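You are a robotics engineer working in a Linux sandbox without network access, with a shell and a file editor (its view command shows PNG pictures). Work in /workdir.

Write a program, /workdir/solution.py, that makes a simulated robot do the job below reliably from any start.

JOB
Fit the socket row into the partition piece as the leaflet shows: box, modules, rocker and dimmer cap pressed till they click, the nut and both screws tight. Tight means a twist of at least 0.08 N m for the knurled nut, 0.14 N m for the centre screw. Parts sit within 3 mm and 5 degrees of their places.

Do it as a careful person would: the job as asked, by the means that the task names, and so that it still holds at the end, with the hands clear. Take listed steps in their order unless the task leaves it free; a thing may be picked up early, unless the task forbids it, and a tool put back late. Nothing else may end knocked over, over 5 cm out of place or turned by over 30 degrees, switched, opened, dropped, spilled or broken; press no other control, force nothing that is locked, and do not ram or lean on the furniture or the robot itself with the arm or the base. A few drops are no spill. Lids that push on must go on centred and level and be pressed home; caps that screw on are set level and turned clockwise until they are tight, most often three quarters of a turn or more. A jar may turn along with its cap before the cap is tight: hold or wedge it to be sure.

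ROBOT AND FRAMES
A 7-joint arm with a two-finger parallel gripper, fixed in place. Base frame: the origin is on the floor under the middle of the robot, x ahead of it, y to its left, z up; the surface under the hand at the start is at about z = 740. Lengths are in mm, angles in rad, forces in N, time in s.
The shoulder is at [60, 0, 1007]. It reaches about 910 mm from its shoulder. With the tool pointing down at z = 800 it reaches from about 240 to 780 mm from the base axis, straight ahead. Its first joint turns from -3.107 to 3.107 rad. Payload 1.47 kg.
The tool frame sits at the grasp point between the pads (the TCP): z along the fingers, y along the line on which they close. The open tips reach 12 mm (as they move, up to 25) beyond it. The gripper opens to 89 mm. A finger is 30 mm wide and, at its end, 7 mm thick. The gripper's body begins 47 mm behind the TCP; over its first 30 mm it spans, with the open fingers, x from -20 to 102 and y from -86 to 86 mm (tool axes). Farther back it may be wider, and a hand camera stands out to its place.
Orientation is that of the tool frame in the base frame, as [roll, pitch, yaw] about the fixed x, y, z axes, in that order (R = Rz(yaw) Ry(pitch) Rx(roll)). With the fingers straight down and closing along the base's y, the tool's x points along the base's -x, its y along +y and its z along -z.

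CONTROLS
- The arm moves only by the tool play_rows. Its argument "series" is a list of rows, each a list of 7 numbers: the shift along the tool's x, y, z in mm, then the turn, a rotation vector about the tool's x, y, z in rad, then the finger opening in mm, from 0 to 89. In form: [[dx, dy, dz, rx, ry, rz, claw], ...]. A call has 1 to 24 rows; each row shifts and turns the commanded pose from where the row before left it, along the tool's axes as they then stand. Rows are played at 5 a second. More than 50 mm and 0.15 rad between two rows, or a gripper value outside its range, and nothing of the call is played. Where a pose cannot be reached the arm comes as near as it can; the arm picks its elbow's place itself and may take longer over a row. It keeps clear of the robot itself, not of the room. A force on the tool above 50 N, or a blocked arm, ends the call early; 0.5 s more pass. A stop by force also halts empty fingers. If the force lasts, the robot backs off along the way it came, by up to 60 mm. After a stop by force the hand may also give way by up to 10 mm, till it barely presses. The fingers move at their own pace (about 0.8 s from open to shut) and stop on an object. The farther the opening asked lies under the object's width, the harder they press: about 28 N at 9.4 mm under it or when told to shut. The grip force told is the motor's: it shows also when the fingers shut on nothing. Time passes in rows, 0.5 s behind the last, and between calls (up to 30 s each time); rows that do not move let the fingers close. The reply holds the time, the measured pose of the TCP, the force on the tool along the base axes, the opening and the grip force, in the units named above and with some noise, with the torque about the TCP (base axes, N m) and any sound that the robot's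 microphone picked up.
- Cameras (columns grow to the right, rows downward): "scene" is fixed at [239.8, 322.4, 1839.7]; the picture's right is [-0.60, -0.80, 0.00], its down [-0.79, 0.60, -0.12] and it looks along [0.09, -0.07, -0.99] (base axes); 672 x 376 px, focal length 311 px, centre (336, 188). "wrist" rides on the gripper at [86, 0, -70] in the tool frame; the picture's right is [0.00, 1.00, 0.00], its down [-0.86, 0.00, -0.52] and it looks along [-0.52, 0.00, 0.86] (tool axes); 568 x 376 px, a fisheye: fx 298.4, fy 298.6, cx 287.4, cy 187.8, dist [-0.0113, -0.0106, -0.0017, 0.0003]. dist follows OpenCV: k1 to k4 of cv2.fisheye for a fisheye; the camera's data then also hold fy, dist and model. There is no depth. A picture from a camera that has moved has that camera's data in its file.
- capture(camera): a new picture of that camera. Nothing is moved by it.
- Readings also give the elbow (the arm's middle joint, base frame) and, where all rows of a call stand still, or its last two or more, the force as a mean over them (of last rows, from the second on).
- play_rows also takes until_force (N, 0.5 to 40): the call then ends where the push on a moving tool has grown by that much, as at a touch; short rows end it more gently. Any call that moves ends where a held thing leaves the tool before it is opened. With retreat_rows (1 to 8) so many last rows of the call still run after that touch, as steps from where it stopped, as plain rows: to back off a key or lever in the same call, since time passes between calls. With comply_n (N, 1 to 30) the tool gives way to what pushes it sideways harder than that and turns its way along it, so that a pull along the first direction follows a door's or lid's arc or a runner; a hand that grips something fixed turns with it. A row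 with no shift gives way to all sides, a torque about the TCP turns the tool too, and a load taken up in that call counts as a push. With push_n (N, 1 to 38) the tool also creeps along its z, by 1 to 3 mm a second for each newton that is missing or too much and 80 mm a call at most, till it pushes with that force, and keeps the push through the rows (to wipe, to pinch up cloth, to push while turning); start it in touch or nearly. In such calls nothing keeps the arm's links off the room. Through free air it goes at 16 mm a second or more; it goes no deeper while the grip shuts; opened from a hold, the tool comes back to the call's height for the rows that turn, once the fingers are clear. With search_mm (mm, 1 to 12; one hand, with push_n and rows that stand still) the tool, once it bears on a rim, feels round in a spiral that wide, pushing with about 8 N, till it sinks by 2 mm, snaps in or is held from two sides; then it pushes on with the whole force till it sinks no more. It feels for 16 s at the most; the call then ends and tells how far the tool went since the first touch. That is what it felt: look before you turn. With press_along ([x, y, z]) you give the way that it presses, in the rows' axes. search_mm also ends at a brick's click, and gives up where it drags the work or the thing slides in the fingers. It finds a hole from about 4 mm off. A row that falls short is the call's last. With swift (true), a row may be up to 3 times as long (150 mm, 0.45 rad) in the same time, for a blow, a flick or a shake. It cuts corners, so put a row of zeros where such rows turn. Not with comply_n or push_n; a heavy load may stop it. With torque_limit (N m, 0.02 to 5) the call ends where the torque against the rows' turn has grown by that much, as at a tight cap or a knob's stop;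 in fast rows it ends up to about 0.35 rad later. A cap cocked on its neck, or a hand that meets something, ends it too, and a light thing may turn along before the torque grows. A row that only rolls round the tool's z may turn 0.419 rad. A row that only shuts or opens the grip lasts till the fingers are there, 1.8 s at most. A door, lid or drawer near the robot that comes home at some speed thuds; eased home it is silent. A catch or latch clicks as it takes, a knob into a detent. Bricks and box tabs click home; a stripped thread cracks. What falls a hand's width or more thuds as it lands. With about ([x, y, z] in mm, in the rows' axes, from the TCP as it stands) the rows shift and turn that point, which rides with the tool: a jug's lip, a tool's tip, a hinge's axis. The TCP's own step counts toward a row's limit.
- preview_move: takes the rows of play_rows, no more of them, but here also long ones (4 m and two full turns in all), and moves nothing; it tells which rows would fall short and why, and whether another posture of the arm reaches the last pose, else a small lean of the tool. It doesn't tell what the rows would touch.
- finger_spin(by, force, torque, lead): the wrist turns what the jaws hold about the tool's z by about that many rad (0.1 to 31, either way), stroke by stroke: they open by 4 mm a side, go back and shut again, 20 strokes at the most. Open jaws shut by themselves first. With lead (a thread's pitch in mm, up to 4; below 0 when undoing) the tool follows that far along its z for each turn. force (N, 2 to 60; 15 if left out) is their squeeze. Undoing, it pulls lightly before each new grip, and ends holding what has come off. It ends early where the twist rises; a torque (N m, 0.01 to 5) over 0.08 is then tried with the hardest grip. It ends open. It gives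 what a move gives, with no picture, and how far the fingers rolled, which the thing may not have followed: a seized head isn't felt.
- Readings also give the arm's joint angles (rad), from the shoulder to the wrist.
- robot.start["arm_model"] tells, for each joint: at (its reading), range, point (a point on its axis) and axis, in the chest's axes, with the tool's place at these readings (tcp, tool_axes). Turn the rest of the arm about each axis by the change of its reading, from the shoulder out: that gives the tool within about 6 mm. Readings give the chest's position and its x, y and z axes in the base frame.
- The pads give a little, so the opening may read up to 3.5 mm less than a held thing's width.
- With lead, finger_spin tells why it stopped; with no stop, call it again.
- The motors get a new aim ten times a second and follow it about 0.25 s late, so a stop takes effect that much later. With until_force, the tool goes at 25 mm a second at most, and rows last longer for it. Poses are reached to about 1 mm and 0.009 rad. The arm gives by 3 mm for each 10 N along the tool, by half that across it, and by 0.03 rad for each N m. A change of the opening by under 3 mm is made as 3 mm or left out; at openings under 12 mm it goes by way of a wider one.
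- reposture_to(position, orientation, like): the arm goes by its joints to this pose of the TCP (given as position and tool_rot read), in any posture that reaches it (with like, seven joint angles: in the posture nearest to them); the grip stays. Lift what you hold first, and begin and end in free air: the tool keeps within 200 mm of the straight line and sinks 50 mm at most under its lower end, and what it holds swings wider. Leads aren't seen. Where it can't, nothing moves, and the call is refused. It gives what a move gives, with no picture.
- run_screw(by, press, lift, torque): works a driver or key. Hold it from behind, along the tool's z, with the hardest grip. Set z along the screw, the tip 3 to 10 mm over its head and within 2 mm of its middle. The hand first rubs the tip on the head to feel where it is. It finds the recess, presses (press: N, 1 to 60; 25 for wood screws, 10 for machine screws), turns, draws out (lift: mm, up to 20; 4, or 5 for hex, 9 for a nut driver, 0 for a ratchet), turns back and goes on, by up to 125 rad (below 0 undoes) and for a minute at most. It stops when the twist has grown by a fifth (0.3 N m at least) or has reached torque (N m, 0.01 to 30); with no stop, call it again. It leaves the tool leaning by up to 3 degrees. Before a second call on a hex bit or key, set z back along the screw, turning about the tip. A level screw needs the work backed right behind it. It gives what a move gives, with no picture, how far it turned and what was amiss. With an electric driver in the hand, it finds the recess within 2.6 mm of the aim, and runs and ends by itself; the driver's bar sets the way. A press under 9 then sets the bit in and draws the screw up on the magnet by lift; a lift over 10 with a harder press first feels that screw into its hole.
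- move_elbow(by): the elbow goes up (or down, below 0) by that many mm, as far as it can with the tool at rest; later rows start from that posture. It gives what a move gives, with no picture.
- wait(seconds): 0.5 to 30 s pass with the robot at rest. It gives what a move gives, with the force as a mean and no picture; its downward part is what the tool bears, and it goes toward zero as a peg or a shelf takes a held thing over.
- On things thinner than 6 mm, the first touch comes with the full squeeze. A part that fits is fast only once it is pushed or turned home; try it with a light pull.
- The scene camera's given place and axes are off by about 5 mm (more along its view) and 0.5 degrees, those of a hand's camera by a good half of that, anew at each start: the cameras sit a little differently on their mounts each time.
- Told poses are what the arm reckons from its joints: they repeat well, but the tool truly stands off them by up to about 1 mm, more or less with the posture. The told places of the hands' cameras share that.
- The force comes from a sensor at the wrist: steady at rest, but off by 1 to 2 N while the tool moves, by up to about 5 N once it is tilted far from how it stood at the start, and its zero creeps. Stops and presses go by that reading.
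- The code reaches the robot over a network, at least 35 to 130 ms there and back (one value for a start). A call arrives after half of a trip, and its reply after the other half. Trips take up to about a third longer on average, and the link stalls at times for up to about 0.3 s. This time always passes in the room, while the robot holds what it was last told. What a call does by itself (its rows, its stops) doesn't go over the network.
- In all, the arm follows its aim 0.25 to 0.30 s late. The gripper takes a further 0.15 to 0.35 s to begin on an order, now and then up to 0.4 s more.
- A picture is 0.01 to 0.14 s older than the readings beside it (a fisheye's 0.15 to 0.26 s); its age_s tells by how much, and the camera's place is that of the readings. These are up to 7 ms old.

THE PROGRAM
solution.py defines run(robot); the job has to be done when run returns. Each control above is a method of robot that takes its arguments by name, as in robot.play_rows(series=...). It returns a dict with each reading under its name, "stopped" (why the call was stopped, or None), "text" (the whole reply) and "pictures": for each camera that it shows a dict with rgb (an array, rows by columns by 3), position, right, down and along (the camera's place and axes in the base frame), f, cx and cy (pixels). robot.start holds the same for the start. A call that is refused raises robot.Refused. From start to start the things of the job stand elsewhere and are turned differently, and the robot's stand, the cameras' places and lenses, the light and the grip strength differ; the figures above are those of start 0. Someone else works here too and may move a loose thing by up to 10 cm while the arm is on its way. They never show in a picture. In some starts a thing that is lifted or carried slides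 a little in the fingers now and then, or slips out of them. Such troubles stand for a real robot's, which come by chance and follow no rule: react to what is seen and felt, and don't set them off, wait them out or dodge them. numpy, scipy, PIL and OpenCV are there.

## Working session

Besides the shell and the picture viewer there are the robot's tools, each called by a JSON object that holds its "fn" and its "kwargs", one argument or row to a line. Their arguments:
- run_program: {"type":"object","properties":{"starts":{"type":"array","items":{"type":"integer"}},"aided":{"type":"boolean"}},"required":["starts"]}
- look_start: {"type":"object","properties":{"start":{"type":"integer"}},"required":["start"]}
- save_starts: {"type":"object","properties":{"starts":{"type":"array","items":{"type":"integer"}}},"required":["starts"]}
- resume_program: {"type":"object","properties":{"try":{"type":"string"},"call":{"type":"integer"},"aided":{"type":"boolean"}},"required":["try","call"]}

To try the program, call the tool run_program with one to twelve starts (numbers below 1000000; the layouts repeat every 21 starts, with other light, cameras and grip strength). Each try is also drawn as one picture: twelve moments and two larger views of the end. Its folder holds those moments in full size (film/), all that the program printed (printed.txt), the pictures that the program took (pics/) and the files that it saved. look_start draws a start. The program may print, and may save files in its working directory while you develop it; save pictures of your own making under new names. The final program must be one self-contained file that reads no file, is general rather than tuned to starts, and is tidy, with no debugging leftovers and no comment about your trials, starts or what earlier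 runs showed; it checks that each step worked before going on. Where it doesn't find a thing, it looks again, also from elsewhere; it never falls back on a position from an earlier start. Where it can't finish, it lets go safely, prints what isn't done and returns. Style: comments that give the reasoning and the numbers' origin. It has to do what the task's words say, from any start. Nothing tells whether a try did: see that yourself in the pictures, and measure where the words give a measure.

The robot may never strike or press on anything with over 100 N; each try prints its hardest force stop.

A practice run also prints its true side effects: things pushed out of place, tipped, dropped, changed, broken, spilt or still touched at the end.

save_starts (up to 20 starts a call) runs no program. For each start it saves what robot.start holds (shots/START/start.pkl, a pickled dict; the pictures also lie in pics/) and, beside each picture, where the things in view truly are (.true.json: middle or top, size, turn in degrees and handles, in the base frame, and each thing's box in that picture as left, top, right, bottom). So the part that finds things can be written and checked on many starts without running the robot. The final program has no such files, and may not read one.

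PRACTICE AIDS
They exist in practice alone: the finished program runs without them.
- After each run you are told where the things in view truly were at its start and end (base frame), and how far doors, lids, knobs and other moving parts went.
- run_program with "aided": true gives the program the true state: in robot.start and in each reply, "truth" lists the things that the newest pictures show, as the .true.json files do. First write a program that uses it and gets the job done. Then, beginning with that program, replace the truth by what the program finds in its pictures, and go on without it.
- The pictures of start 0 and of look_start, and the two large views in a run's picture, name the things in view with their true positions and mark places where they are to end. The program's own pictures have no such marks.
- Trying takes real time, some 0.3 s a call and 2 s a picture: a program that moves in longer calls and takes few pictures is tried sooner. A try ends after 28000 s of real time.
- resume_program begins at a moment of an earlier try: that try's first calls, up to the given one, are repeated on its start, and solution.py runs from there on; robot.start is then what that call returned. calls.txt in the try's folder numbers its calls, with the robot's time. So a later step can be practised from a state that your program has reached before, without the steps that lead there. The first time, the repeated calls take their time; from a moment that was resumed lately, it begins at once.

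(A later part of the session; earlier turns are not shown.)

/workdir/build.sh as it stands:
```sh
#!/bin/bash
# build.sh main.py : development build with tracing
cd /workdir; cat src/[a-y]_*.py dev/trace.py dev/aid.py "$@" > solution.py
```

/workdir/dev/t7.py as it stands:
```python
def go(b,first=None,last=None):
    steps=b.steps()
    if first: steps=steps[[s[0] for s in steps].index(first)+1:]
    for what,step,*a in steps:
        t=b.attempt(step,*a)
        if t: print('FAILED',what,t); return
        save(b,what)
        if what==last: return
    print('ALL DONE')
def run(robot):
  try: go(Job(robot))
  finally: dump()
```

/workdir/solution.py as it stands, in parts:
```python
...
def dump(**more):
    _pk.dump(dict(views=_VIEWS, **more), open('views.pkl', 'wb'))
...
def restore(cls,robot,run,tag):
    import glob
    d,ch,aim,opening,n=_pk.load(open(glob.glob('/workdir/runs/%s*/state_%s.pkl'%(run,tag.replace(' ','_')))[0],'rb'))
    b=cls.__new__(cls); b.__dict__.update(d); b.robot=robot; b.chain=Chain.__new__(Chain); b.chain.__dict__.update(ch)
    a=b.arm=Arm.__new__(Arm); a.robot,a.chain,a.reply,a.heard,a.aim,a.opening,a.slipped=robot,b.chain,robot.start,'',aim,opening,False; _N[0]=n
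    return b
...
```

```bash
cd /workdir && cat src/e_bench.py
```

```text
# ---------------------------------------------------------------- the bench

SCREWS = ("first screw", "second screw")
PARTS = ("box", "frame", "dimmer module", "data module", "power module", "switch module",
         "socket cover", "data cover", "dimmer cover", "rocker", "cap", "nut")
SURE = 0.35       # in close pictures a lost part's true pose has a merit of 0.2 to 0.7, a false one under 0.2
# A camera that looks straight down, the top of its picture toward a level pose's +x.
LOOKING_DOWN = flat(0, 0, 0, -np.pi / 2) @ DOWN


def kind_of(name):
    return "screw" if name in SCREWS else name


def shape_of(name):
    return SHAPES[kind_of(name)]


class Bench:
    """Knows where the things are, and moves and looks without hitting them."""

    def __init__(self, robot):
        self.robot, self.arm = robot, Arm(robot)
        self.chain = self.arm.chain
        self.mount = np.eye(4)
        self.camera = inv(self.arm.pose) @ View(robot.start["pictures"]["wrist"]).told
        self.level = 740.                    # the task's figure, until the partition is touched
        self.at = {}                         # name: pose, of all that is known and not in the hand
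        self.last = {}                       # where things were last that have to be looked for
        self.fitted, self.outline = set(), None
        self.held, self.in_hand = None, None  # the name of what is in the hand, and its pose from the tool
        self.grip, self.gripped = None, 0.   # how it was taken, and the opening then

    def solids(self, *but):
        found = [T @ shape_of(name).solids for name, T in self.at.items() if name not in but]
        return np.concatenate(found) if found else np.zeros((0, 4, 4))

    def stands(self, T):
        """Whether a pose is level on the bench."""
        return T[2, 2] > np.cos(2 * DEG) and T[2, 3] < self.level + 3

    def carried(self, T):
        return T @ self.in_hand @ shape_of(self.held).solids if self.held else np.zeros((0, 4, 4))

    def links(self, q):
        """The forearm and the wrist, which are about 100 mm thick."""
        _, points, _ = self.chain.forward(q)
        return np.array([beam(points[3], points[4], 50), beam(points[4], points[6], 45)])

    def room(self, q, solids):
        """How far the arm, the hand and its load are from everything at these joints."""
        T = self.chain.forward(q)[0]
        moving = np.concatenate([T @ hand(self.arm.width), self.carried(T), self.links(q)])
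        return min(clearance(moving, solids), lowest(moving) - self.level)

    def aloft(self, q):
        """Joints for the tool pulled in and up, over everything, with the same bearing and roll."""
        bearing = self.chain.polar(self.chain.forward(q)[0])[1]
        x, y = self.chain.shoulder[:2] + 400 * np.array([np.cos(bearing), np.sin(bearing)])
        high = self.chain.solve(flat(x, y, self.level + 380 + 130 * (self.held == "driver"), bearing) @ DOWN)
        return np.r_[high[:6], q[6]]

    def ways(self, goal):
        """The ways by the joints that leave room enough: the direct one, then ever higher ones."""
        start, solids = self.arm.joints, self.solids()
        wanted = min(25, 0.8 * self.room(start, solids), 0.8 * self.room(goal, solids))
        higher = ([self.chain.solve(raised(self.chain.forward(q)[0], rise), q) for q in (start, goal)] for rise in (40, 80, 160))
        for stops in ([], *higher, [self.aloft(goal)], [self.aloft(start)]):
            way = [start, *(q for q in stops if q is not None), goal]
            if all(self.room(a + (b - a) * share, solids) >= wanted for a, b in zip(way, way[1:])
                   for share in np.linspace(0, 1, 3 + int(np.abs(b - a).max() / 0.1))):
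                yield way[1:-1]

    def carry(self, way, end):
        """The robot's own moves are so fast that a part which slips is thrown. Rows of 25 mm
        follow the same way at 125 mm a second, so that it just drops."""
        poses = [self.arm.aim]
        for a, b in zip(way, way[1:]):
            for share in np.linspace(0, 1, 2 + int(np.abs(b - a).max() / 0.005))[1:]:
                T = self.chain.forward(a + (b - a) * share)[0]
                step = inv(poses[-1]) @ T
                if norm(step[:3, 3]) > 22 or norm(turn_of(step)) > 0.12 or share == 1:
                    poses.append(T)
        poses[-1] = end
        for first in range(1, len(poses), 6):
            if self.arm.play(poses[first:first + 6]):
                raise Trouble("the arm was stopped on its way")
            # Rows let the elbow drift to the side, where the way has not been checked for it.
            if abs(self.arm.joints[2]) > 0.6:
                self.arm.call("move_elbow", by=100)
        # The joints set the elbow right on top. A mirrored arm is only turned back with an empty hand.
        if not self.arm.mirrored:
            with suppress(Refusal):
                self.arm.swing(end, way[-1])

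    def stand_up(self):
        """From an odd posture the joints find no way or a wide one, so rows bring the tool high up first."""
        arm, q = self.arm, self.aloft(self.arm.joints)
        T = self.chain.forward(q)[0]
        arm.lift(40)
        arm.line(T, step=25)
        with suppress(Refusal):
            arm.swing(T, q)

    def travel(self, T):
        """Go to a pose in free air."""
        arm, goal = self.arm, self.chain.solve(T)
        if goal is None:
            raise Trouble("a pose is out of reach")
        for count, skip in enumerate((0, 0, 1, 3)):
            if count or (arm.mirrored and not self.held):
                self.stand_up()
            stops = next(islice(self.ways(goal), skip, None), [self.aloft(arm.joints), self.aloft(goal)])
            if self.held:
                return self.carry([arm.joints, *stops, goal], T)
            with suppress(Refusal):
                for q in stops:
                    arm.swing(self.chain.forward(q)[0], q)
                return arm.swing(T, goal)
        raise Trouble("the arm finds no way")

    def snap(self):
        """A wrist picture. It may be 0.26 s old and the arm 0.3 s late, so stand first. The
        camera is placed from the tool, against which its own told place wanders by a mm."""
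        self.arm.play([], still=1)
        reply = self.robot.capture(camera="wrist")
        view = View(reply["pictures"]["wrist"], self.arm.pose, self.arm.width, self.camera).mounted(self.mount)
        keep(view, self.held, reply.get("truth"))
        return view

    def look(self, point, height, heading=0.):
        """A picture of a point from that far above, or None. Where the arm cannot bring the
        camera straight over it, the camera leans."""
        frame, solids = flat(*point[:2], self.level, self.chain.polar(pose(point))[1] + heading), self.solids()
        for lean in np.array([0, 10, -10, 20, -20, 30, -30, 40, -40]) * DEG:
            T = frame @ pose((-height * np.tan(lean), 0, height), (0, -lean, 0)) @ LOOKING_DOWN @ inv(self.camera)
            q = self.chain.solve(T)
            if q is not None and self.room(q, solids) > 20:
                with suppress(Trouble):
                    self.travel(T)
                    view = self.snap()
                    return view.meter(self.at["partition"]) if "partition" in self.at else view
        return None

    def look_at(self, points, height):
        return [view for view in (self.look(point, height) for point in points) if view]

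    def look_over(self, frame, xs, ys, height):
        """Pictures of a grid of points, taken to and fro."""
        return self.look_at(apply(frame, [(x, y, 0) for row, y in enumerate(ys) for x in xs[::(-1) ** row]]), height)

    def blockers(self, view, *but):
        return np.concatenate([self.solids(*but), self.carried(view.tool)])

    def shows(self, view, name):
        """Whether enough of a thing is in sight to measure it; a screw has to show whole."""
        points = np.vstack(ScrewFit.PARTS) if name in SCREWS else shape_of(name).edges[:, :3]
        return view.sees(apply(self.at[name], points), self.solids(name)).mean() > (0.95 if name in SCREWS else 0.4)

    def refit(self, name, view, spread=LYING, reach=8.):
        """Correct a thing's place from a picture. False if it is not where it was."""
        shape, blockers = shape_of(name), self.blockers(view, name)
        fit = ScrewFit(self.at[name], view) if name in SCREWS else Fit(shape, self.at[name], [view], spread, reach, blockers)
        if fit.good():
            self.at[name] = fit.pose if name in SCREWS else squared(shape, fit, [view], blockers)
        return fit.good()

    def calibrate(self):
        """The told camera pose is off by some mm. Pictures of the partition from four rolls of
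        the wrist show by how much, but for the height, which a light touch gives."""
        arm, views, centre = self.arm, [], self.at["partition"]
        bearing = self.chain.polar(centre)[1]
        for roll in (-130, -45, 45, 130):
            self.travel(flat(*centre[:2, 3], self.level + 195, bearing + roll * DEG) @ DOWN)
            views.append(self.snap().mounted(np.eye(4)).meter(centre))
        # Each picture alone puts it off to another side, by up to 15 mm; their mean is about right.
        shape, spread = SHAPES["partition"], np.array([15, 15, 5, 0.003, 0.003, 0.1])
        guesses = [centre @ pose((x, y, 0)) for x, y in product((-15, 0, 15), repeat=2)]
        seen = [max((Fit(shape, guess, [view], spread * (1, 1, 1, 3, 3, 1), 10.) for guess in guesses),
                    key=lambda fit: fit.strength).pose for view in views]
        centre = flat(*np.mean(seen, 0)[:2, 3], self.level, yaw_of(centre))
        shift = np.mean([(centre - T)[:3, 3] @ view.told[:3, :3] for view, T in zip(views, seen)], 0)
        fit = Fit(shape, centre, views, spread, 8., mount=(pose(shift), MOUNT))
        over = flat(*fit.pose[:2, 3], self.level + BOARD + tip(20), yaw_of(fit.pose)) @ flat(0, -55, 0, np.pi / 2) @ DOWN
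        self.travel(raised(over, 60))
        arm.grip(20)
        arm.line(raised(over, 12), until_force=3)
        if not arm.line(raised(over, -12), step=1.5, until_force=3):
            raise Trouble("the partition was not felt where it was seen")
        self.level = arm.pose[2, 3] - tip(20) - BOARD
        arm.lift(60)
        arm.grip(89)
        spread[2] = 0.05
        fit = Fit(shape, flat(*fit.pose[:2, 3], self.level, yaw_of(fit.pose)), views, spread, 6., mount=(fit.mount, MOUNT))
        if not fit.good(0.7):
            raise Trouble("the partition does not fit its pictures")
        self.mount, self.at["partition"] = fit.mount, flat(*fit.pose[:2, 3], self.level, yaw_of(fit.pose))
        say("mount", self.mount[:3, 3], turn_of(self.mount) / DEG, self.level, fit.share, turn_of(fit.pose) / DEG)
        return views

    def find_partition(self):
        """From 560 mm up the fisheye takes in all that the arm can reach in one direction."""
        self.arm.lift(max(0, self.level + 380 - self.arm.pose[2, 3]))
        for bearing in np.array([0, 40, -40, 80, -80]) * DEG:
            frame = flat(*self.chain.shoulder[:2], self.level, bearing) @ pose((480, 0, 0))
            view = self.look(frame[:3, 3], 560)
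            if view:
                survey = Survey([view], frame, (400, 620), 3.)
                view.meter(next(survey.matches(SHAPES["partition"]))[1])
                T = survey.find("partition", least=0.4)
                if T is not None:
                    # Its x runs to the right as the leaflet is read, from the robot's side.
                    away = (T[:3, 3] - self.chain.shoulder) @ T[:3, 1] > 0
                    self.at["partition"] = flat(*T[:2, 3], self.level, yaw_of(T) + np.pi * (not away))
                    return
        raise Trouble("the partition is not found")

    def spot(self, name, survey, least=0.1):
        """Search a survey for a thing, with all that is known left out of it. Gives whether it is there."""
        self.at.pop(name, None)
        survey.cover(self.solids())
        if name not in SCREWS:
            T = survey.find(name, self.solids(), least)
            if T is not None:
                self.at[name] = T
            return T is not None
        # From afar a screw is a speck. A close look shows whether it is one, and how it lies.
        near = (T for T in survey.brass_spots() if self.chain.polar(T)[0] < 860)
        for T in islice(near, 6):
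            for heading in (0, 50 * DEG, -50 * DEG):
                view = self.look(T[:3, 3], 215, heading)
                if view and view.sees(raised(T, 3)[None, :3, 3], self.solids())[0]:
                    fit = ScrewFit(T, view)
                    if fit.good():
                        self.at[name] = fit.pose
                        return True
                    break
        return False

    def spot_driver(self, survey):
        """Search a survey for the driver as it stands in its block. If it is not there, both stay as they were known."""
        known = {name: self.at.pop(name) for name in ("driver", "tool block") if name in self.at}
        found = self.spot("tool block", survey)
        self.at.update({"driver": self.at["tool block"]} if found else known)
        return found

    def survey_bench(self, shift=0., height=400.):
        """Twelve pictures cover the bench as far as the arm reaches; from 400 mm up the fingers
        stay over the leaflet and the driver."""
        return self.look_over(self.at["partition"] @ pose((shift, shift, 0)), (-380, -140, 100, 320), (-150, 20, 190), height)

    @property
    def whole(self):
        """The middle and the half sizes of the bench, as far as it is searched."""
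        return self.at["partition"] @ pose((-20, 50, 0)), (500, 330)

    def explore(self):
        """Find the tall things first, so that the camera can then be calibrated lower down."""
        self.find_partition()
        views = []
        for shift, height in ((0, 400), (-50, 440), (50, 440)):
            views += self.survey_bench(shift, height)
            behind = Survey(views, self.at["partition"] @ pose((0, 230, 0)), (450, 150))
            if self.spot("leaflet", behind) and self.spot_driver(Survey(views, *self.whole)):
                break
        else:
            raise Trouble("the leaflet or the driver is not found")
        views += self.calibrate()
        survey = Survey([view.mounted(self.mount) for view in views], *self.whole)
        self.spot_driver(survey)
        for name in PARTS:
            self.spot(name, survey)
        for name in ("hand driver", "strip"):
            self.spot(name, survey, 0.3)
        for name in SCREWS:
            self.spot(name, survey)
        for name in (*PARTS, *SCREWS):
            if name not in self.at:
                # It may be hidden by another part, and is looked for again when its turn comes.
                with suppress(Trouble):
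                    self.find_again(name)
        self.outline = cv2.convexHull(np.float32([T[:2, 3] for T in self.at.values()]))
        for name, T in self.at.items(): R = inv(self.at['partition']) @ T; say('at', name, R[:3, 3], round(yaw_of(R) / DEG))

    def lose(self, name):
        self.last[name] = self.at.pop(name)

    def account_for(self, name):
        """Find what has been lost sight of, so that nothing unknown lies in the way."""
        for other in set(self.last) - {name}:
            with suppress(Trouble):
                self.find_again(other)
        if name not in self.at:
            self.find_again(name)

    def check_round(self, name, view):
        """Correct a thing's place from a picture, and see whether the parts round it still lie
        as they did; someone may have moved one. Gives whether all is as known."""
        for other in set(PARTS) & set(self.at) - self.fitted - {name}:
            T, shape = self.at[other], shape_of(other)
            blockers = self.solids(other)
            if norm((T - self.at[name])[:2, 3]) < 200 and view.sees(apply(T, shape.edges[:, :3]), blockers).mean() > 0.8:
                fit = Fit(shape, T, [view], LYING, 4., blockers)
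                if fit.count >= 20 and not fit.good(0.3):
                    say('moved?', other, fit.share)
                    self.lose(other)
        if not self.refit(name, view):
            self.lose(name)
        return not self.last

    def on_bench(self, T, margin=10.):
        """What lies between the things that were found at first is bench."""
        return self.outline is None or cv2.pointPolygonTest(self.outline, tuple(T[:2, 3]), True) > -margin

    def sightings(self, name, views, frame, half):
        """Look for a lost part in these pictures, then closely at the likeliest places. Gives the merit and pose found at each."""
        shape = shape_of(name)
        search = Search(shape, self.level, [(shape_of(other), T) for other, T in self.at.items()],
                        self.solids(*set(self.at) - self.fitted - {"partition"}))
        for place in islice((T for T in search.places(views, frame, half) if self.on_bench(T, 110)), 4):
            # Pictures from three sides give the height.
            self.at[name], middle = place, shape.middle(place)
            sides = middle + 65 * np.array([(1, 0, 0), (-0.5, 0.87, 0), (-0.5, -0.87, 0)])
            close = self.look_at(sides, middle[2] - self.level + 230)
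            del self.at[name]
            fit = search.best(close + views, place)
            say('close', middle, 'merit %.2f' % fit.merit, 'share %.2f' % fit.share, shape.middle(fit.pose), 'tilt %.0f' % (np.arccos(fit.pose[2, 2]) / DEG))
            # Of a true pose over 0.85 of the edges are met, of a false one in clutter under 0.77.
            merit = fit.merit + fit.share - 0.85
            yield merit, self.settled(name, fit.pose, close or views)
            if merit > SURE:
                return

    def settled(self, name, T, views):
        """A part that is about upright on the bench stands on it; the smaller it is, the less exactly its
        tilt shows. The nut is alike from both sides."""
        shape = shape_of(name)
        if name == "nut" and T[2, 2] < 0:
            T = T @ pose((0, 0, shape.height), (np.pi, 0, 0))
        middle, tilt = shape.middle(T), max(6 * DEG, 5.5 / shape.length)
        if T[2, 2] > np.cos(tilt) and middle[2] < self.level + shape.height / 2 + 2.5 and name != "driver":
            return Fit(shape, flat(*middle[:2], self.level, yaw_of(T)), views, LYING, 3., self.solids()).pose
        return raised(T, max(0, self.level - lowest(T @ shape.solids)))

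    def areas(self, last):
        """Pictures, middle and half sizes of ever wider searches, each with the merit that ends the search."""
        if last is not None:
            frame = flat(*last[:2, 3], self.level, yaw_of(self.at["partition"]))
            yield self.look_over(frame, (-70, 70), (-70, 70), 330) + self.look_over(frame, [0], [0], 330), frame, (240, 240), 0.22
        yield self.survey_bench(30, 400), *self.whole, 0.15
        yield self.survey_bench(-40, 330), *self.whole, 0.1

    def find_again(self, name):
        """Look round where a thing was last, then over the whole bench, from new places each time."""
        self.arm.grip(89)
        found, last = [(0, None)], self.last.pop(name, None)
        # If the driver still stands somewhere, lower looks would knock it over.
        if name == "driver" and self.spot_driver(Survey(self.survey_bench(), *self.whole)):
            return
        for views, frame, half, enough in self.areas(last):
            if name in SCREWS:
                if self.spot(name, Survey(views, frame, half)):
                    return
            elif views:
                found += self.sightings(name, views, frame, half)
                merit, T = max(found, key=lambda sighting: sighting[0])
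                if merit > enough:
                    self.at[name] = T
                    return
        raise Trouble(f"the {name} is not found")
```

```bash
cd /workdir && grep "== saved" runs/070_start126/trace.txt | tail -8; grep "== saved" runs/070_start130/trace.txt | tail -8; cat > /tmp/r.py <<'E'
def run(robot):
  try:
    b=restore(Job,robot,'070_start126','the rocker'); b.threaded=None; go(b,'the rocker')
  finally: dump()
E
./build.sh dev/t7.py /tmp/r.py && python3 -c "import ast;ast.parse(open('/workdir/solution.py').read())"
```

```text
== saved the socket cover's screw at call 498
== saved tightening the screws at call 574
== saved trouble588 at call 588
== saved the rocker at call 677
== saved trouble713 at call 713
== saved trouble914 at call 914
== saved trouble1060 at call 1060
== saved trouble1407 at call 1407
== saved the socket cover's screw at call 566
== saved tightening the screws at call 646
== saved the rocker at call 709
== saved the dimmer cover at call 745
== saved trouble770 at call 770
== saved trouble809 at call 809
== saved trouble846 at call 846
== saved trouble883 at call 883
```

{"fn": "resume_program", "kwargs": {
  "try": "070_start126",
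  "call": 677
}}

```text
start 126: the program ran to its end; ended at 1412 s after 144 calls; force stops 0; side effects: none; picture: runs/071_start126/film.png
truly, at the start (base frame, mm): four-way frame middle [301.0, 491.0, 746.0], turned 45.0 degrees; socket cover middle [132.0, 484.0, 747.0], turned -127.0 degrees; data cover middle [477.0, 686.0, 747.0], turned 157.0 degrees; dimmer cover middle [196.0, 547.0, 744.0], turned 127.0 degrees; cavity box middle [405.0, 239.0, 765.0], turned -42.0 degrees; power module middle [619.0, 126.0, 759.0], turned 34.0 degrees; data module middle [634.0, -10.0, 759.0], turned -53.0 degrees; switch module middle [703.0, 211.0, 759.0], turned -46.0 degrees; dimmer module middle [549.0, 42.0, 770.0], turned 35.0 degrees; switch rocker middle [260.0, 603.0, 747.0], turned -18.0 degrees; knurled nut middle [857.0, 166.0, 744.0], turned 60.0 degrees; dimmer cap middle [678.0, 303.0, 751.0], turned 79.0 degrees; cross screwdriver middle [112.0, 592.0, 755.0], turned 47.0 degrees; blank module middle [44.0, 621.0, 779.0], turned -45.0 degrees; power breaker middle [8.0, 656.0, 783.0], turned -45.0 degrees; electric cross screwdriver middle [259.0, 724.0, 899.0], turned 45.0 degrees
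truly, at the end (base frame, mm): four-way frame middle [498.0, 343.0, 809.0], turned -45.0 degrees; socket cover middle [423.0, 419.0, 817.0], turned -45.0 degrees; data cover middle [473.0, 369.0, 817.0], turned 135.0 degrees; dimmer cover middle [574.0, 268.0, 814.0], turned 45.0 degrees; switch rocker middle [524.0, 318.0, 817.0], turned -45.0 degrees; dimmer cap middle [574.0, 268.0, 831.0], turned -116.0 degrees; centre screw middle [423.0, 418.0, 816.0], turned 151.0 degrees; centre screw middle [473.0, 368.0, 816.0], turned 119.0 degrees; socket row leaflet middle [722.0, 534.0, 873.0], turned -61.0 degrees
truly, parts that move: way bar (green end pushed in: it drives in; red: o slides from -5 (shut) to 5 (open) mm: 5 at the start, 5 to 5 on the way, 5 at the end; electric cross screwdriver shaft turns from 0 (shut) to 360 (open) degrees: -0 at the start, -2964.8 to -0 on the way, -2964.7 at the end
ALL DONE
```

```bash
cd /workdir; grep -E "off its place|spun|finger_spin|TROUBLE|saved" runs/071_start126/trace.txt | cut -c1-420; cat > /tmp/r.py <<'E'
def run(robot):
  try:
    b=restore(Job,robot,'070_start130','the dimmer cover'); b.threaded=None; go(b,'the dimmer cover')
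  finally: dump()
E
./build.sh dev/t7.py /tmp/r.py
```

```text
dimmer cover off its place [ 0.22 -0.08  0.07] [ 0.   -0.12 -0.64] 1.0
== saved the dimmer cover at call 726
  #773 finger_spin {'by': 7.8, 'force': 15, 'torque': 0.14, 'lead': 1.0} t 1223.4 [573.3, 268.6, 850.0] F [0.2, -0.6, 0.0] w 29.6 0.1 j3 -0.16  | fingers rolled: 7.802 | strokes: 4
spun [107.56   0.06  84.83]
  #776 finger_spin {'by': 7.8, 'force': 15, 'torque': 0.14, 'lead': 1.0} t 1255.0 [573.3, 268.6, 844.7] F [0.5, -0.1, -0.4] w 29.6 0.0 j3 -0.38  | fingers rolled: 7.802 | strokes: 4
spun [106.68  -0.56  79.54]
  #779 finger_spin {'by': 7.8, 'force': 15, 'torque': 0.14, 'lead': 1.0} t 1294.3 [573.2, 268.7, 846.5] F [0.8, -0.1, 0.0] w 29.6 0.2 j3 -0.24  | fingers rolled: 7.802 | strokes: 4
spun [107.62   0.12  81.34]
  #782 finger_spin {'by': 7.8, 'force': 15, 'torque': 0.14, 'lead': 1.0} t 1325.5 [573.0, 268.4, 844.3] F [0.8, 0.0, 0.1] w 29.6 0.2 j3 -0.42  | fingers rolled: 7.802 | strokes: 4
spun [107.01  -1.02  79.14]
  #785 finger_spin {'by': 7.8, 'force': 15, 'torque': 0.14, 'lead': 1.0} t 1363.8 [573.2, 269.0, 846.8] F [0.4, -0.2, -0.1] w 29.6 0.0 j3 -0.25  | fingers rolled: 6.021 | strokes: 4 | stopped: the twist at the wrist rose to the torque asked for
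spun [107.31  -0.27  81.65]
nut off its place [0.21 0.09 0.08] [ 0.01 -0.   -0.  ] 1.0
== saved the nut at call 790
cap off its place [-0.14  0.45 -0.79] [-0.12 -0.08  0.  ] 0.975609756097561
== saved the cap at call 821
```

{"fn": "resume_program", "kwargs": {
  "try": "070_start130",
  "call": 745
}}

```text
start 130: the program ran to its end; ended at 1445 s after 69 calls; force stops 0; side effects: none; picture: runs/072_start130/film.png
truly, at the start (base frame, mm): four-way frame middle [308.0, 486.0, 746.0], turned 44.0 degrees; socket cover middle [142.0, 497.0, 747.0], turned 0.0 degrees; data cover middle [508.0, 531.0, 747.0], turned 173.0 degrees; dimmer cover middle [280.0, 607.0, 744.0], turned -60.0 degrees; cavity box middle [400.0, 235.0, 765.0], turned 141.0 degrees; power module middle [662.0, 154.0, 759.0], turned -79.0 degrees; data module middle [792.0, 130.0, 759.0], turned 145.0 degrees; switch module middle [624.0, -32.0, 759.0], turned 37.0 degrees; dimmer module middle [546.0, 69.0, 770.0], turned 65.0 degrees; switch rocker middle [456.0, 700.0, 747.0], turned 64.0 degrees; knurled nut middle [658.0, 32.0, 744.0], turned -41.0 degrees; dimmer cap middle [455.0, 364.0, 751.0], turned -33.0 degrees; electric cross screwdriver middle [259.0, 724.0, 899.0], turned 45.0 degrees; cross screwdriver middle [121.0, 612.0, 755.0], turned 37.0 degrees; blank module middle [44.0, 621.0, 779.0], turned -45.0 degrees; way bar (green end pushed in: it drives in; red: o middle [262.0, 721.0, 848.0], slid to 5.0 (shut -5.0, open 5.0)
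truly, at the end (base frame, mm): four-way frame middle [499.0, 343.0, 809.0], turned -45.0 degrees; socket cover middle [423.0, 419.0, 817.0], turned -46.0 degrees; data cover middle [473.0, 368.0, 817.0], turned 135.0 degrees; dimmer cover middle [574.0, 267.0, 815.0], turned -135.0 degrees; switch rocker middle [524.0, 318.0, 817.0], turned -45.0 degrees; dimmer cap middle [574.0, 268.0, 831.0], turned -78.0 degrees; centre screw middle [423.0, 418.0, 816.0], turned 120.0 degrees; centre screw middle [473.0, 368.0, 816.0], turned 119.0 degrees; socket row leaflet middle [775.0, 517.0, 873.0], turned -38.0 degrees
truly, parts that move: way bar (green end pushed in: it drives in; red: o slides from -5 (shut) to 5 (open) mm: 5 at the start, 5 to 5 on the way, 5 at the end; electric cross screwdriver shaft turns from 0 (shut) to 360 (open) degrees: -0 at the start, -2907.1 to -0 on the way, -2907.1 at the end
ALL DONE
```

```bash
cd /workdir; grep -A70 "finger_spin" runs/072_start130/trace.txt | cut -c1-300 | head -50; grep -B3 -A3 -iE "force on the tool (rose|above|is)|50 N|over 50" runs/070_start135/trace.txt | cut -c1-330 | head -40
```

```text
  #766 finger_spin {'by': 7.8, 'force': 15, 'torque': 0.14, 'lead': 1.0} t 1249.1 [574.6, 266.5, 849.9] F [0.2, -0.2, 0.2] w 31.6 0.0 j3 -0.17  | fingers rolled: 7.802 | strokes: 4
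spun [107.65   0.14  84.71]
  #767 rows3  t 1250.3 [574.6, 266.6, 849.9] F [0.3, -0.3, 0.2] w 34.8 0.1 j3 -0.17 
  #768 rows2 {'until_force': 4} t 1251.3 [574.3, 268.0, 847.1] F [0.2, -0.2, -0.1] w 34.8 0.0 j3 -0.17 
  #769 finger_spin {'by': 7.8, 'force': 15, 'torque': 0.14, 'lead': 1.0} t 1280.5 [575.0, 267.7, 846.3] F [0.2, -0.3, 0.0] w 31.6 0.1 j3 -0.38  | fingers rolled: 7.802 | strokes: 4
spun [106.35   1.49  81.12]
  #770 rows3  t 1282.2 [575.0, 267.6, 846.3] F [0.1, -0.5, 0.2] w 34.4 0.1 j3 -0.38 
  #771 rows1 {'until_force': 4} t 1283.2 [574.1, 267.5, 846.9] F [0.3, -0.3, -0.1] w 34.4 0.1 j3 -0.39 
  #772 finger_spin {'by': 7.8, 'force': 15, 'torque': 0.14, 'lead': 1.0} t 1320.3 [574.0, 267.9, 845.6] F [-0.1, -0.4, 0.1] w 31.2 0.2 j3 -0.08  | fingers rolled: 7.802 | strokes: 4
spun [106.47   0.35  80.42]
  #773 rows3  t 1322.0 [574.0, 267.9, 845.5] F [0.1, -0.4, -0.1] w 35.2 0.1 j3 -0.08 
  #774 rows1 {'until_force': 4} t 1322.8 [574.5, 267.1, 847.1] F [0.0, -0.2, 0.2] w 35.2 0.1 j3 -0.08 
  #775 finger_spin {'by': 7.8, 'force': 15, 'torque': 0.14, 'lead': 1.0} t 1351.7 [574.4, 267.2, 846.4] F [0.1, -0.5, 0.0] w 30.8 0.0 j3 -0.43  | fingers rolled: 7.802 | strokes: 4
spun [106.64   0.68  81.22]
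  #776 rows3  t 1353.3 [574.4, 267.2, 846.3] F [0.0, -0.2, 0.0] w 34.8 0.1 j3 -0.43 
  #777 rows1 {'until_force': 4} t 1354.1 [574.4, 267.2, 846.4] F [0.0, -0.4, 0.0] w 34.8 0.1 j3 -0.43 
  #778 finger_spin {'by': 7.8, 'force': 15, 'torque': 0.14, 'lead': 1.0} t 1396.7 [574.2, 267.0, 846.6] F [0.1, -0.3, 0.1] w 29.5 0.1 j3 0.09  | fingers rolled: 6.685 | strokes: 5 | stopped: the twist at the wrist rose to the torque asked for
spun [107.4    0.55  81.41]
  #779 rows3  t 1398.1 [574.2, 267.0, 846.6] F [0.1, -0.3, 0.0] w 34.8 0.1 j3 0.09 
  #780 rows3  t 1399.3 [573.6, 266.7, 936.2] F [0.1, -0.3, -0.7] w 34.8 0.0 j3 0.10 
  #781 rows3  t 1401.5 [574.0, 267.1, 936.5] F [0.4, -0.4, -0.2] w 88.8 0.1 j3 0.10 
  #782 rows1  t 1402.4 [574.0, 267.1, 936.5] F [0.2, -0.3, -0.4] w 88.8 0.1 j3 0.10 
  #783 capture 4 None
   fit 29 ['nut'] [574.1  267.31 818.77] [  0.02  -0.04 -15.44] share 0.97 n 33 str 0.79
nut off its place [-0.2  -0.19  0.19] [ 0.01 -0.03 -0.  ] 0.9696969696969697
== saved the nut at call 783
grip cap heading 119.99999999999999 lean 0.0 opening 52.0 tool [-0.   -0.   28.64] 36 True cost 0.0
  #784 rows3  t 1404.1 [574.0, 267.1, 936.5] F [0.2, -0.1, -0.3] w 88.8 0.1 j3 0.10 
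  #785 reposture_to  t 1405.9 [223.6, 549.9, 858.1] F [-0.2, -0.2, -0.4] w 88.8 0.2 j3 0.03 
  #786 rows1  t 1406.7 [224.2, 549.5, 858.4] F [0.2, -0.2, -0.1] w 88.8 0.0 j3 0.03 
  #787 capture 5 None
   fit 30 ['cap'] [224.34 549.59 739.43] [ -0.     0.   -45.42] share 1.00 n 81 str 0.83
  #788 rows3  t 1408.6 [224.3, 549.5, 858.3] F [0.2, -0.3, 0.0] w 52.0 0.0 j3 0.03 
  #789 rows1  t 1409.5 [224.1, 549.9, 843.6] F [0.4, -0.4, -0.1] w 52.0 0.2 j3 0.03 
  #790 rows13 {'until_force': 6} t 1413.3 [225.0, 549.5, 767.9] F [-0.2, -0.5, -0.2] w 52.0 0.0 j3 0.04 
  #791 rows3  t 1415.2 [225.1, 549.6, 768.2] F [0.3, -0.3, 0.3] w 35.5 27.8 j3 0.04 
  #792 rows4  t 1416.6 [224.0, 548.6, 857.9] F [0.2, -0.2, -0.5] w 35.5 28.1 j3 0.06 
  #793 rows1  t 1417.4 [224.3, 549.0, 858.1] F [0.3, -0.2, 0.0] w 35.5 28.1 j3 0.06 
  #794 capture 6 cap
   fit 31 ['cap'] [224.49 548.93 829.66] [ -0.03   0.1  -45.4 ] share 1.00 n 67 str 0.83
   fit 32 ['cap'] [224.42 548.85 829.61] [ -0.12   0.09 -45.4 ] share 1.00 n 67 str 0.83
   fit 33 ['cap'] [224.06 548.33 826.33] [ -2.1   -0.17 -45.39] share 0.34 n 68 str 0.22
   fit 34 ['cap'] [224.22 548.85 821.85] [  0.     0.09 -45.4 ] share 0.13 n 71 str 0.07
in hand [-0.11  0.25 28.44] [ -0.19  -0.12 120.  ]
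  #795 rows6  t 1419.9 [356.0, 493.8, 875.4] F [0.1, -0.3, -0.2] w 35.5 27.9 j3 -0.07 
  #796 rows6  t 1421.7 [471.7, 404.4, 892.9] F [0.1, -0.2, -0.2] w 35.5 28.2 j3 -0.15 
  #797 rows6  t 1423.6 [560.7, 289.1, 910.0] F [0.1, 0.2, -0.1] w 35.5 27.8 j3 -0.24 
  #798 rows1  t 1424.6 [573.0, 266.7, 913.5] F [0.2, -0.6, 0.1] w 35.5 28.0 j3 -0.26 
  #799 reposture_to  t 1425.8 [573.1, 267.0, 913.4] F [-0.1, -0.2, -0.7] w 35.5 27.4 j3 0.01 
  #800 rows1  t 1426.7 [573.0, 267.1, 913.0] F [-0.1, -0.3, -0.3] w 35.5 27.9 j3 0.01 
  #91 rows18 {'until_force': 4} t 176.0 [495.0, -178.4, 780.0] F [0.1, 0.0, -0.6] w 0.0 22.5 j3 -0.08 
  #92 rows11 {'until_force': 3} t 178.8 [496.1, -187.7, 769.7] F [-0.6, 0.1, 0.4] w 0.0 22.6 j3 -0.10 stopped in row 10: FORCE
  #93 rows24 {'until_force': 10, 'push_n': 5, 'press_along': [-8.998878031629687e-18, 0.642787609686539, 0.7660444431189782]} t 184.3 [495.1, -141.4, 767.2] F [-0.1, -2.4, 4.4] w 0.0 22.7 j3 -0.04 
  #94 rows12 {'until_force': 10, 'push_n': 5, 'press_along': [-8.998878031629687e-18, 0.642787609686539, 0.7660444431189782]} t 185.9 [494.4, -133.9, 767.5] F [-0.6, 1.2, 3.5] w 0.0 0.0 j3 -0.03 stops so far: 1, the hardest at 50 N | stopped in row 5: the force on the tool passed its limit at 50 N (the readings are from after th
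  #95 rows8  t 188.2 [495.0, -63.2, 852.8] F [-0.1, 0.1, 0.1] w 0.0 0.0 j3 0.08 stops so far: 1, the hardest at 50 N
  #96 rows3  t 190.5 [494.9, -64.1, 852.5] F [0.3, 0.2, -0.3] w 88.8 0.1 j3 0.08  | stops so far: 1, the hardest at 50 N
  #97 reposture_to  t 194.1 [426.0, -63.7, 976.1] F [-0.1, 0.8, -0.6] w 88.8 0.1 j3 0.01 stops so far: 1, the hardest at 50 N
  #98 rows1  t 195.0 [425.8, -64.1, 976.0] F [-0.2, 0.2, -0.4] w 88.8 0.0 j3 0.00  | stops so far: 1, the hardest at 50 N
  #99 capture 22 None
  #100 reposture_to  t 196.5 [389.5, -185.3, 966.9] F [0.1, 0.3, -0.3] w 88.8 0.1 j3 -0.01 stops so far: 1, the hardest at 50 N
  #101 rows1  t 197.3 [389.8, -185.0, 967.1] F [-0.2, 0.1, -0.2] w 88.8 0.1 j3 -0.00  | stops so far: 1, the hardest at 50 N
  #102 capture 23 None
  #103 reposture_to  t 199.8 [526.6, -189.7, 966.6] F [-0.1, 0.4, 0.1] w 88.8 0.1 j3 0.03 stops so far: 1, the hardest at 50 N
  #104 rows1  t 201.5 [528.1, -189.0, 966.7] F [-0.4, 0.1, 0.1] w 88.8 0.2 j3 0.03  | stops so far: 1, the hardest at 50 N
  #105 capture 24 None
  #106 reposture_to  t 203.7 [525.4, -59.4, 967.1] F [-0.7, -0.3, 0.0] w 88.8 0.1 j3 -0.00 stops so far: 1, the hardest at 50 N
  #107 rows1  t 205.3 [524.5, -58.8, 967.0] F [-0.4, -0.3, -0.2] w 88.8 0.0 j3 0.00  | stops so far: 1, the hardest at 50 N
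  #108 capture 25 None
  #109 reposture_to  t 206.7 [456.1, -122.7, 967.4] F [-0.3, 0.6, -0.2] w 88.8 0.0 j3 -0.01 stops so far: 1, the hardest at 50 N
  #110 rows1  t 207.6 [456.4, -122.7, 967.6] F [0.0, 0.0, 0.1] w 88.8 0.0 j3 -0.01  | stops so far: 1, the hardest at 50 N
  #111 capture 26 None
brass spot 0.4735919 [3.  1.5]
  #112 reposture_to  t 209.6 [458.0, -125.0, 851.7] F [-0.6, -0.2, -0.3] w 88.8 0.1 j3 -0.00 stops so far: 1, the hardest at 50 N
  #113 rows1  t 210.5 [458.1, -125.2, 852.2] F [-0.3, -0.2, -0.1] w 88.8 0.0 j3 -0.00  | stops so far: 1, the hardest at 50 N
  #114 capture 27 None
   screw fit [ 494.17 -137.85  740.2 ] -95.4155643516836 [np.float64(0.978), np.float64(0.807)] 1.070351
grip first screw heading 105.0 lean 8.537736462515939e-07 opening 32.72740661031254 tool [-3.   -0.   26.07] 9.0 False cost 27.172014689583435
  #115 rows3  t 212.7 [458.1, -125.1, 852.2] F [-0.4, -0.2, 0.0] w 88.8 0.1 j3 -0.00  | stops so far: 1, the hardest at 50 N
  #116 reposture_to  t 213.9 [457.8, -124.1, 891.9] F [-0.2, 0.3, -0.3] w 88.8 0.1 j3 -0.01 stops so far: 1, the hardest at 50 N
  #117 reposture_to  t 215.7 [494.6, -134.7, 896.4] F [0.2, 0.1, -0.3] w 88.8 0.1 j3 -0.09 stops so far: 1, the hardest at 50 N
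  #118 reposture_to  t 216.7 [493.9, -134.6, 855.8] F [-0.6, -0.4, -0.5] w 88.8 0.0 j3 -0.09 stops so far: 1, the hardest at 50 N
  #119 rows1  t 217.6 [494.0, -134.5, 856.2] F [-0.4, -0.5, -0.1] w 88.8 0.0 j3 -0.09  | stops so far: 1, the hardest at 50 N
  #120 capture 28 None
   screw fit [ 494.02 -137.3   740.2 ] -96.80178183106992 [np.float64(0.968), np.float64(0.79)] 1.0180042
  #121 rows3  t 220.1 [494.0, -134.4, 856.2] F [-0.3, -0.3, -0.2] w 32.8 0.0 j3 -0.09  | stops so far: 1, the hardest at 50 N
  #122 rows1  t 220.9 [494.3, -134.6, 841.3] F [0.0, 0.0, -0.3] w 32.8 0.1 j3 -0.09 stops so far: 1, the hardest at 50 N
  #123 rows12 {'until_force': 6} t 224.5 [494.5, -134.2, 770.6] F [0.2, 0.2, -0.3] w 32.8 0.1 j3 -0.01 stops so far: 1, the hardest at 50 N
  #124 rows4  t 226.0 [494.4, -134.4, 765.1] F [0.0, -0.6, 0.8] w 32.8 0.0 j3 -0.01 stops so far: 1, the hardest at 50 N
  #125 rows3  t 227.7 [494.4, -134.2, 765.5] F [-0.7, 0.2, 2.3] w 16.0 27.6 j3 -0.01  | stops so far: 1, the hardest at 50 N
  #126 rows4  t 229.2 [494.2, -134.4, 856.1] F [0.3, 0.3, -0.2] w 16.0 27.4 j3 -0.02 stops so far: 1, the hardest at 50 N
```

```bash
cd /workdir; cat src/g_take.py; sed -n '/#80 /,/#95 /p' runs/070_start135/trace.txt | cut -c1-520
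```

```text
# ---------------------------------------------------------------- taking and putting

class Hand(Planner):

    def take(self, name):
        """Pick a part up. Gives whether it can be fitted from this grip."""
        arm, failed = self.arm, []
        if self.held:
            self.set_down()
        for _ in range(12):
            self.account_for(name)
            plan = self.plan_grip(name, failed)
            if plan is None:
                self.rake(name)
                continue
            grip, opening = plan
            say('grip', name, 'heading', yaw_of(grip.tool) / DEG, 'lean', lean_of(self.at[name] @ grip.tool) / DEG, 'opening', opening, 'tool', grip.tool[:3, 3], grip.width, grip.fits, 'cost', grip.cost)
            hover = raised(self.at[name] @ grip.backed(NEAR), HOVER - NEAR)
            planned = self.at[name] @ grip.tool
            arm.grip(89)
            self.travel(hover)
            view = self.snap()
            if not self.shows(view, name):
                view = self.look(self.at[name][:3, 3], 215) or view
                self.travel(hover)
            if not self.check_round(name, view):
                continue
            T, way = self.at[name] @ grip.tool, self.way_out(name, grip)
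            if not way or norm((T - planned)[:2, 3]) > 4 or norm(turn_of(inv(T) @ planned)) > 0.06 + 0.1 * (name in SCREWS):
                continue
            if not self.grasp(name, grip, opening):
                failed.append(grip.tool)
                arm.line(self.at[name] @ grip.backed(NEAR), step=15)
                arm.line(hover)
                if not self.stands(self.at[name]):
                    self.lose(name)
                continue
            if len(way) > 2 and arm.play(way, until_force=12):
                raise Trouble(f"the {name} is caught")
            arm.lift(max(35, T[2, 3] + HOVER - arm.aim[2, 3]), step=25)
            if norm(turn_of(inv(arm.aim) @ T)) > 0.2:
                arm.line(pose(arm.aim[:3, 3], turn_of(T)))
            return self.still_held(self.snap()) and grip.fits
        raise Trouble(f"the {name} could not be picked up")

    def grasp(self, name, grip, opening):
        """Come at a part and shut the fingers. Gives whether they hold it."""
        arm, at, T = self.arm, self.at[name], self.at[name] @ grip.tool
        arm.grip(opening)
        arm.line(raised(at @ grip.backed(NEAR), HOVER - NEAR - 15))
        # Fingers that are to end on the bench beside a screw feel for it, which also tells its height.
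        feel = name in SCREWS
        if grip.out is UP or not arm.line(at @ grip.backed(NEAR), step=6, until_force=6):
            arm.line(raised(T, 4 * feel), step=6, until_force=6)
        if feel and arm.pose[2, 3] < T[2, 3] + 5.5:
            arm.line(raised(T, -1.8), step=2, still=1)
            T = raised(T, np.clip(arm.pose[2, 3] - T[2, 3], -2, 2))
        if arm.pose[2, 3] > T[2, 3] + (1.5 if grip.out is UP else 3):
            return False
        arm.grip(0)
        # The pads give, so the opening reads up to 3.5 mm less than the width.
        if not max(0.5, grip.width - 4.5) < arm.width < grip.span + 2.5:
            say('bad width', arm.width)
            arm.grip(opening)
            return False
        # The pads centre and square the part; along them it stays as it lay.
        off = inv(arm.pose) @ T
        self.in_hand = pose(off[:3, 3] * (1, 0, 1), turn_of(off) * (0, 1, 0)) @ inv(grip.tool) @ flat(0, 0, 0, grip.skew)
        self.held, self.grip, self.gripped = name, grip, arm.width
        if name == "driver" and self.stands(at):
            # The block is loose, so the driver goes back to where it has just stood.
            stood = arm.pose @ self.in_hand
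            self.at["tool block"] = flat(*stood[:2, 3], self.level, yaw_of(stood))
        del self.at[name]
        return True

    def rake(self, name):
        arm, (T, push) = self.arm, self.plan_rake(name)
        say('rake', name, push, lean_of(T) / DEG)
        back = pose((0, 0, -110))
        self.travel(T @ back)
        arm.grip(0)
        landed = arm.line(T @ pose((0, 0, -20)), step=5, until_force=4) or arm.line(T, step=2, until_force=3)
        if arm.aim[2, 3] - T[2, 3] < shape_of(name).height + 2:
            # On top of the part the fingers keep a light push, so that they ride over what stands out.
            arm.shift(push, step=2, until_force=10, **(arm.bearing_down(5) if landed else {}))
            arm.resync()
            self.at[name] = pose((arm.aim - T)[:3, 3] * (1, 1, 0)) @ self.at[name]
        arm.line(arm.aim @ back, step=15)
        self.lose(name)

    def still_held(self, view):
        """Measure how the part sits in the fingers."""
        if self.empty():
            raise Trouble(f"the {self.held} slipped out of the fingers")
        if self.held in SCREWS:
            return True

        def fitted(guess, spread, reach):
            return Fit(HELD[self.held], guess, [view], spread, reach, self.solids(), about=view.tool @ pose((0, 0, 18)))

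        def better(others, margin):
            other = max(others, key=lambda other: other.strength, default=fit)
            return other if other.strength > fit.strength + margin else fit

        fit = fitted(view.tool @ self.in_hand, GRIPPED, 4.)
        # In the picture a sag looks much like a shift along the pads, so it is always weighed against one.
        fit = better([fitted(view.tool @ pose((0, 0, sag)) @ self.in_hand, SAGGED, 4.) for sag in (1.5, 4, 6.5)], 0.02)
        if not fit.good(0.85):
            # It may have slid up or down, or have been pushed along the pads just before they shut.
            # What lies behind it has edges too, so another pose has to be clearly better.
            shifts = [(0, 0, slid) for slid in (-5, 2, 6, 10, 14)] + [(along, 0, 0) for along in range(-16, 17, 4)]
            fit = better([fitted(view.tool @ pose(shift) @ self.in_hand, SLID, 6.) for shift in shifts], 0.1)
        if self.held in ("box", "frame"):
            # They may have been caught by their next crosspiece, which only their ends tell.
            shifted = [fit.pose @ pose((x, 0, 0)) for x in (-PITCH, PITCH)]
            fit = better([fitted(T, GRIPPED, 4.) for T in shifted if abs((inv(T) @ view.tool)[0, 3]) < 1.5 * PITCH], 0.04)
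        if fit.good(0.5):
            self.in_hand = inv(view.tool) @ fit.pose
            say('in hand', self.in_hand[:3, 3], turn_of(self.in_hand @ DOWN) / DEG)
        # A part that hangs far from how it was to be gripped is no longer fitted from this grip.
        off = self.in_hand @ self.grip.tool
        return fit.good(0.5) and abs(off[0, 3]) < 9 and lean_of(off) < (20 if self.held == "driver" else 8) * DEG

    def empty(self):
        """A screw that was gripped askew may turn in the fingers and get thinner."""
        return self.arm.slipped or self.arm.width < (3 if self.held in SCREWS else max(0.5, self.gripped - 12))

    def recover(self):
        """After a trouble: get clear, and get the hand free without dropping anything."""
        arm = self.arm
        arm.resync()
        if self.held and self.empty():
            arm.grip(0)
            # The part may still hang by some narrower bit of it.
            if arm.width > 1:
                self.lower_to_rest()
            name = self.held
            self.let_go()
            self.lose(name)
        elif not self.held and arm.opening == 0 and arm.width > 1:
            arm.grip(arm.width + 10)
        arm.slipped = False
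        arm.lift(np.clip(self.level + 200 - arm.pose[2, 3], 0, 80), step=15)
        if self.held:
            self.set_down()

    def lower_to_rest(self):
        self.arm.lift(self.level + tip(0) - self.arm.pose[2, 3], step=5, until_force=3)

    def give_up(self):
        """What could not be put on a free spot is let go where it first rests."""
        if self.held:
            with suppress(Trouble):
                self.lower_to_rest()
                self.let_go()
                self.arm.lift(HOVER)

    def let_go(self, margin=5.):
        self.at[self.held], self.held = self.arm.pose @ self.in_hand, None
        self.arm.grip(max(self.arm.width + 3 + 2 * margin, 16))

    def set_down(self):
        """Put the held part on a free spot. If it lands too high, something may lie there; if it
        does so on a second spot too, it hangs otherwise than was thought."""
        name, arm = self.held, self.arm
        if name == "driver":
            return self.put_driver_back()
        spot = self.free_spot()
        if spot is None:
            raise Trouble(f"there is no free place for the {name}")
        even = self.touch_down(spot)
        other = None if even else self.free_spot(spot)
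        if other is not None:
            arm.lift(HOVER)
            spot, even = other, self.touch_down(other)
        self.let_go(5 if self.grip.out is UP else 8)
        self.withdraw(spot)
        self.at[name] = flat(*self.at[name][:2, 3], self.level, yaw_of(self.at[name]))
        if not (even and self.stands(spot)):
            self.lose(name)

    def touch_down(self, spot):
        """Lower the held part onto a spot. Gives whether it lands at the right height."""
        arm = self.arm
        self.travel(raised(spot @ inv(self.in_hand), HOVER))
        self.still_held(self.snap())
        T = spot @ inv(self.in_hand)
        if not arm.line(raised(T, 12), step=5, until_force=4):
            arm.line(raised(T, -4), step=2, until_force=3)
        say('set down', arm.pose[2, 3] - T[2, 3], 'roll', np.arccos(spot[2, 2]) / DEG, 'lean', lean_of(T) / DEG)
        return arm.pose[2, 3] < T[2, 3] + 6

    def withdraw(self, at):
        """Take the open hand from a part that has been put down so."""
        self.arm.shift(NEAR * at[:3, :3] @ self.grip.out, step=20 if self.grip.out is UP else 8)
        self.arm.lift(HOVER - NEAR)

    def put_driver_back(self):
        """Turned as it stood, if the arm reaches that from this grip."""
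        arm, solids = self.arm, self.solids()
        homes = [self.at["tool block"] @ flat(0, 0, 0, turn * DEG) for turn in (0, 180, 90, -90, 45, -45, 135, -135)]
        home = next((home for home in homes if self.elbow_room(home @ inv(self.in_hand), solids)
                     and self.play_left(home @ inv(self.in_hand), 60, 42, solids) > 0), homes[0])
        self.travel(raised(home @ inv(self.in_hand), HOVER))
        self.still_held(self.snap())
        T = home @ inv(self.in_hand)
        for aside in [(0, 0)] + [(r * np.cos(a), r * np.sin(a)) for r in (3, 6) for a in np.arange(2 * r) * np.pi / r]:
            aim = pose((*aside, 0)) @ T
            arm.line(raised(aim, 72), until_force=4)
            arm.line(raised(aim, -3), step=4, until_force=4)
            say('driver down', arm.pose[2, 3] - T[2, 3], arm.force)
            # The block's top is 64 mm up. Under that the tip is in the hole and only rubs on its wall.
            if 10 <= arm.pose[2, 3] - T[2, 3] < 61:
                arm.line(raised(aim, -3), step=4, until_force=10)
                say('driver on', arm.pose[2, 3] - T[2, 3], arm.force)
            if arm.pose[2, 3] - T[2, 3] < 10:
                self.let_go(8)
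                self.at["driver"] = home
                self.withdraw(home)
                return
            arm.line(raised(aim, 72), step=10)
        raise Trouble("the driver does not go into its block")

    def fetch(self, name):
        """Get a part into the hand the way it is fitted, by way of a free spot if need be. One
        that lies upside down takes two moves to be righted."""
        for _ in range(6):
            if self.take(name):
                return
            self.set_down()
        raise Trouble(f"the {name} cannot be gripped the way it is fitted")
  #80 rows1  t 142.6 [525.2, -279.3, 859.2] F [0.3, 0.2, -0.4] w 35.7 28.2 j3 0.00 
  #81 capture 21 cap
   fit 7 ['cap'] [ 525.36 -279.82  830.29] [-0.03 -0.03 -0.1 ] share 1.00 n 67 str 0.76
   fit 8 ['cap'] [ 525.34 -279.87  830.26] [-0.24 -0.04 -0.1 ] share 1.00 n 67 str 0.77
   fit 9 ['cap'] [ 525.33 -279.56  826.5 ] [ 0.17 -0.03 -0.1 ] share 0.22 n 69 str 0.13
   fit 10 ['cap'] [ 525.31 -279.65  823.21] [ 0.06 -0.03 -0.1 ] share 0.25 n 71 str 0.11
in hand [-0.52  0.14 28.91] [-0.02 -0.03 90.  ]
  #82 rows16 {'until_force': 4} t 146.9 [525.1, -279.6, 780.9] F [0.1, 0.0, -0.4] w 35.7 28.3 j3 0.00 
  #83 rows8 {'until_force': 3} t 149.2 [525.9, -279.3, 769.5] F [0.2, 0.0, 0.2] w 35.7 27.3 j3 0.00 stopped in row 8: FORCE
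set down 0.383066550245303 roll 0.0 lean 0.03129970531042608
  #84 rows3  t 150.9 [525.9, -279.3, 769.5] F [0.2, 0.1, -0.2] w 49.1 0.1 j3 0.00 
  #85 rows2  t 152.0 [524.7, -278.8, 809.3] F [0.2, 0.2, -0.5] w 49.1 0.2 j3 0.01 
  #86 rows2  t 153.1 [525.6, -279.2, 859.5] F [-0.2, 0.4, -0.8] w 49.1 0.0 j3 0.01 
rake first screw [-0.15 70.    0.  ] 40.00000000000001
  #87 reposture_to  t 166.6 [525.5, -278.4, 899.9] F [-0.1, -0.2, -0.1] w 49.1 0.1 j3 0.01 
  #88 reposture_to  t 168.7 [494.9, -119.4, 889.3] F [0.1, 0.2, -0.3] w 49.1 0.0 j3 0.02 
  #89 reposture_to  t 169.7 [495.4, -120.2, 849.3] F [-0.3, -0.2, 0.0] w 49.1 0.0 j3 0.01 
  #90 rows3  t 171.7 [495.2, -119.9, 848.9] F [-0.3, -0.2, 0.0] w 0.0 22.9 j3 0.01 
  #91 rows18 {'until_force': 4} t 176.0 [495.0, -178.4, 780.0] F [0.1, 0.0, -0.6] w 0.0 22.5 j3 -0.08 
  #92 rows11 {'until_force': 3} t 178.8 [496.1, -187.7, 769.7] F [-0.6, 0.1, 0.4] w 0.0 22.6 j3 -0.10 stopped in row 10: FORCE
  #93 rows24 {'until_force': 10, 'push_n': 5, 'press_along': [-8.998878031629687e-18, 0.642787609686539, 0.7660444431189782]} t 184.3 [495.1, -141.4, 767.2] F [-0.1, -2.4, 4.4] w 0.0 22.7 j3 -0.04 
  #94 rows12 {'until_force': 10, 'push_n': 5, 'press_along': [-8.998878031629687e-18, 0.642787609686539, 0.7660444431189782]} t 185.9 [494.4, -133.9, 767.5] F [-0.6, 1.2, 3.5] w 0.0 0.0 j3 -0.03 stops so far: 1, the hardest at 50 N | stopped in row 5: the force on the tool passed its limit at 50 N (the readings are from after the stop); the commanded pose is now the measured one
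  #95 rows8  t 188.2 [495.0, -63.2, 852.8] F [-0.1, 0.1, 0.1] w 0.0 0.0 j3 0.08 stops so far: 1, the hardest at 50 N
```

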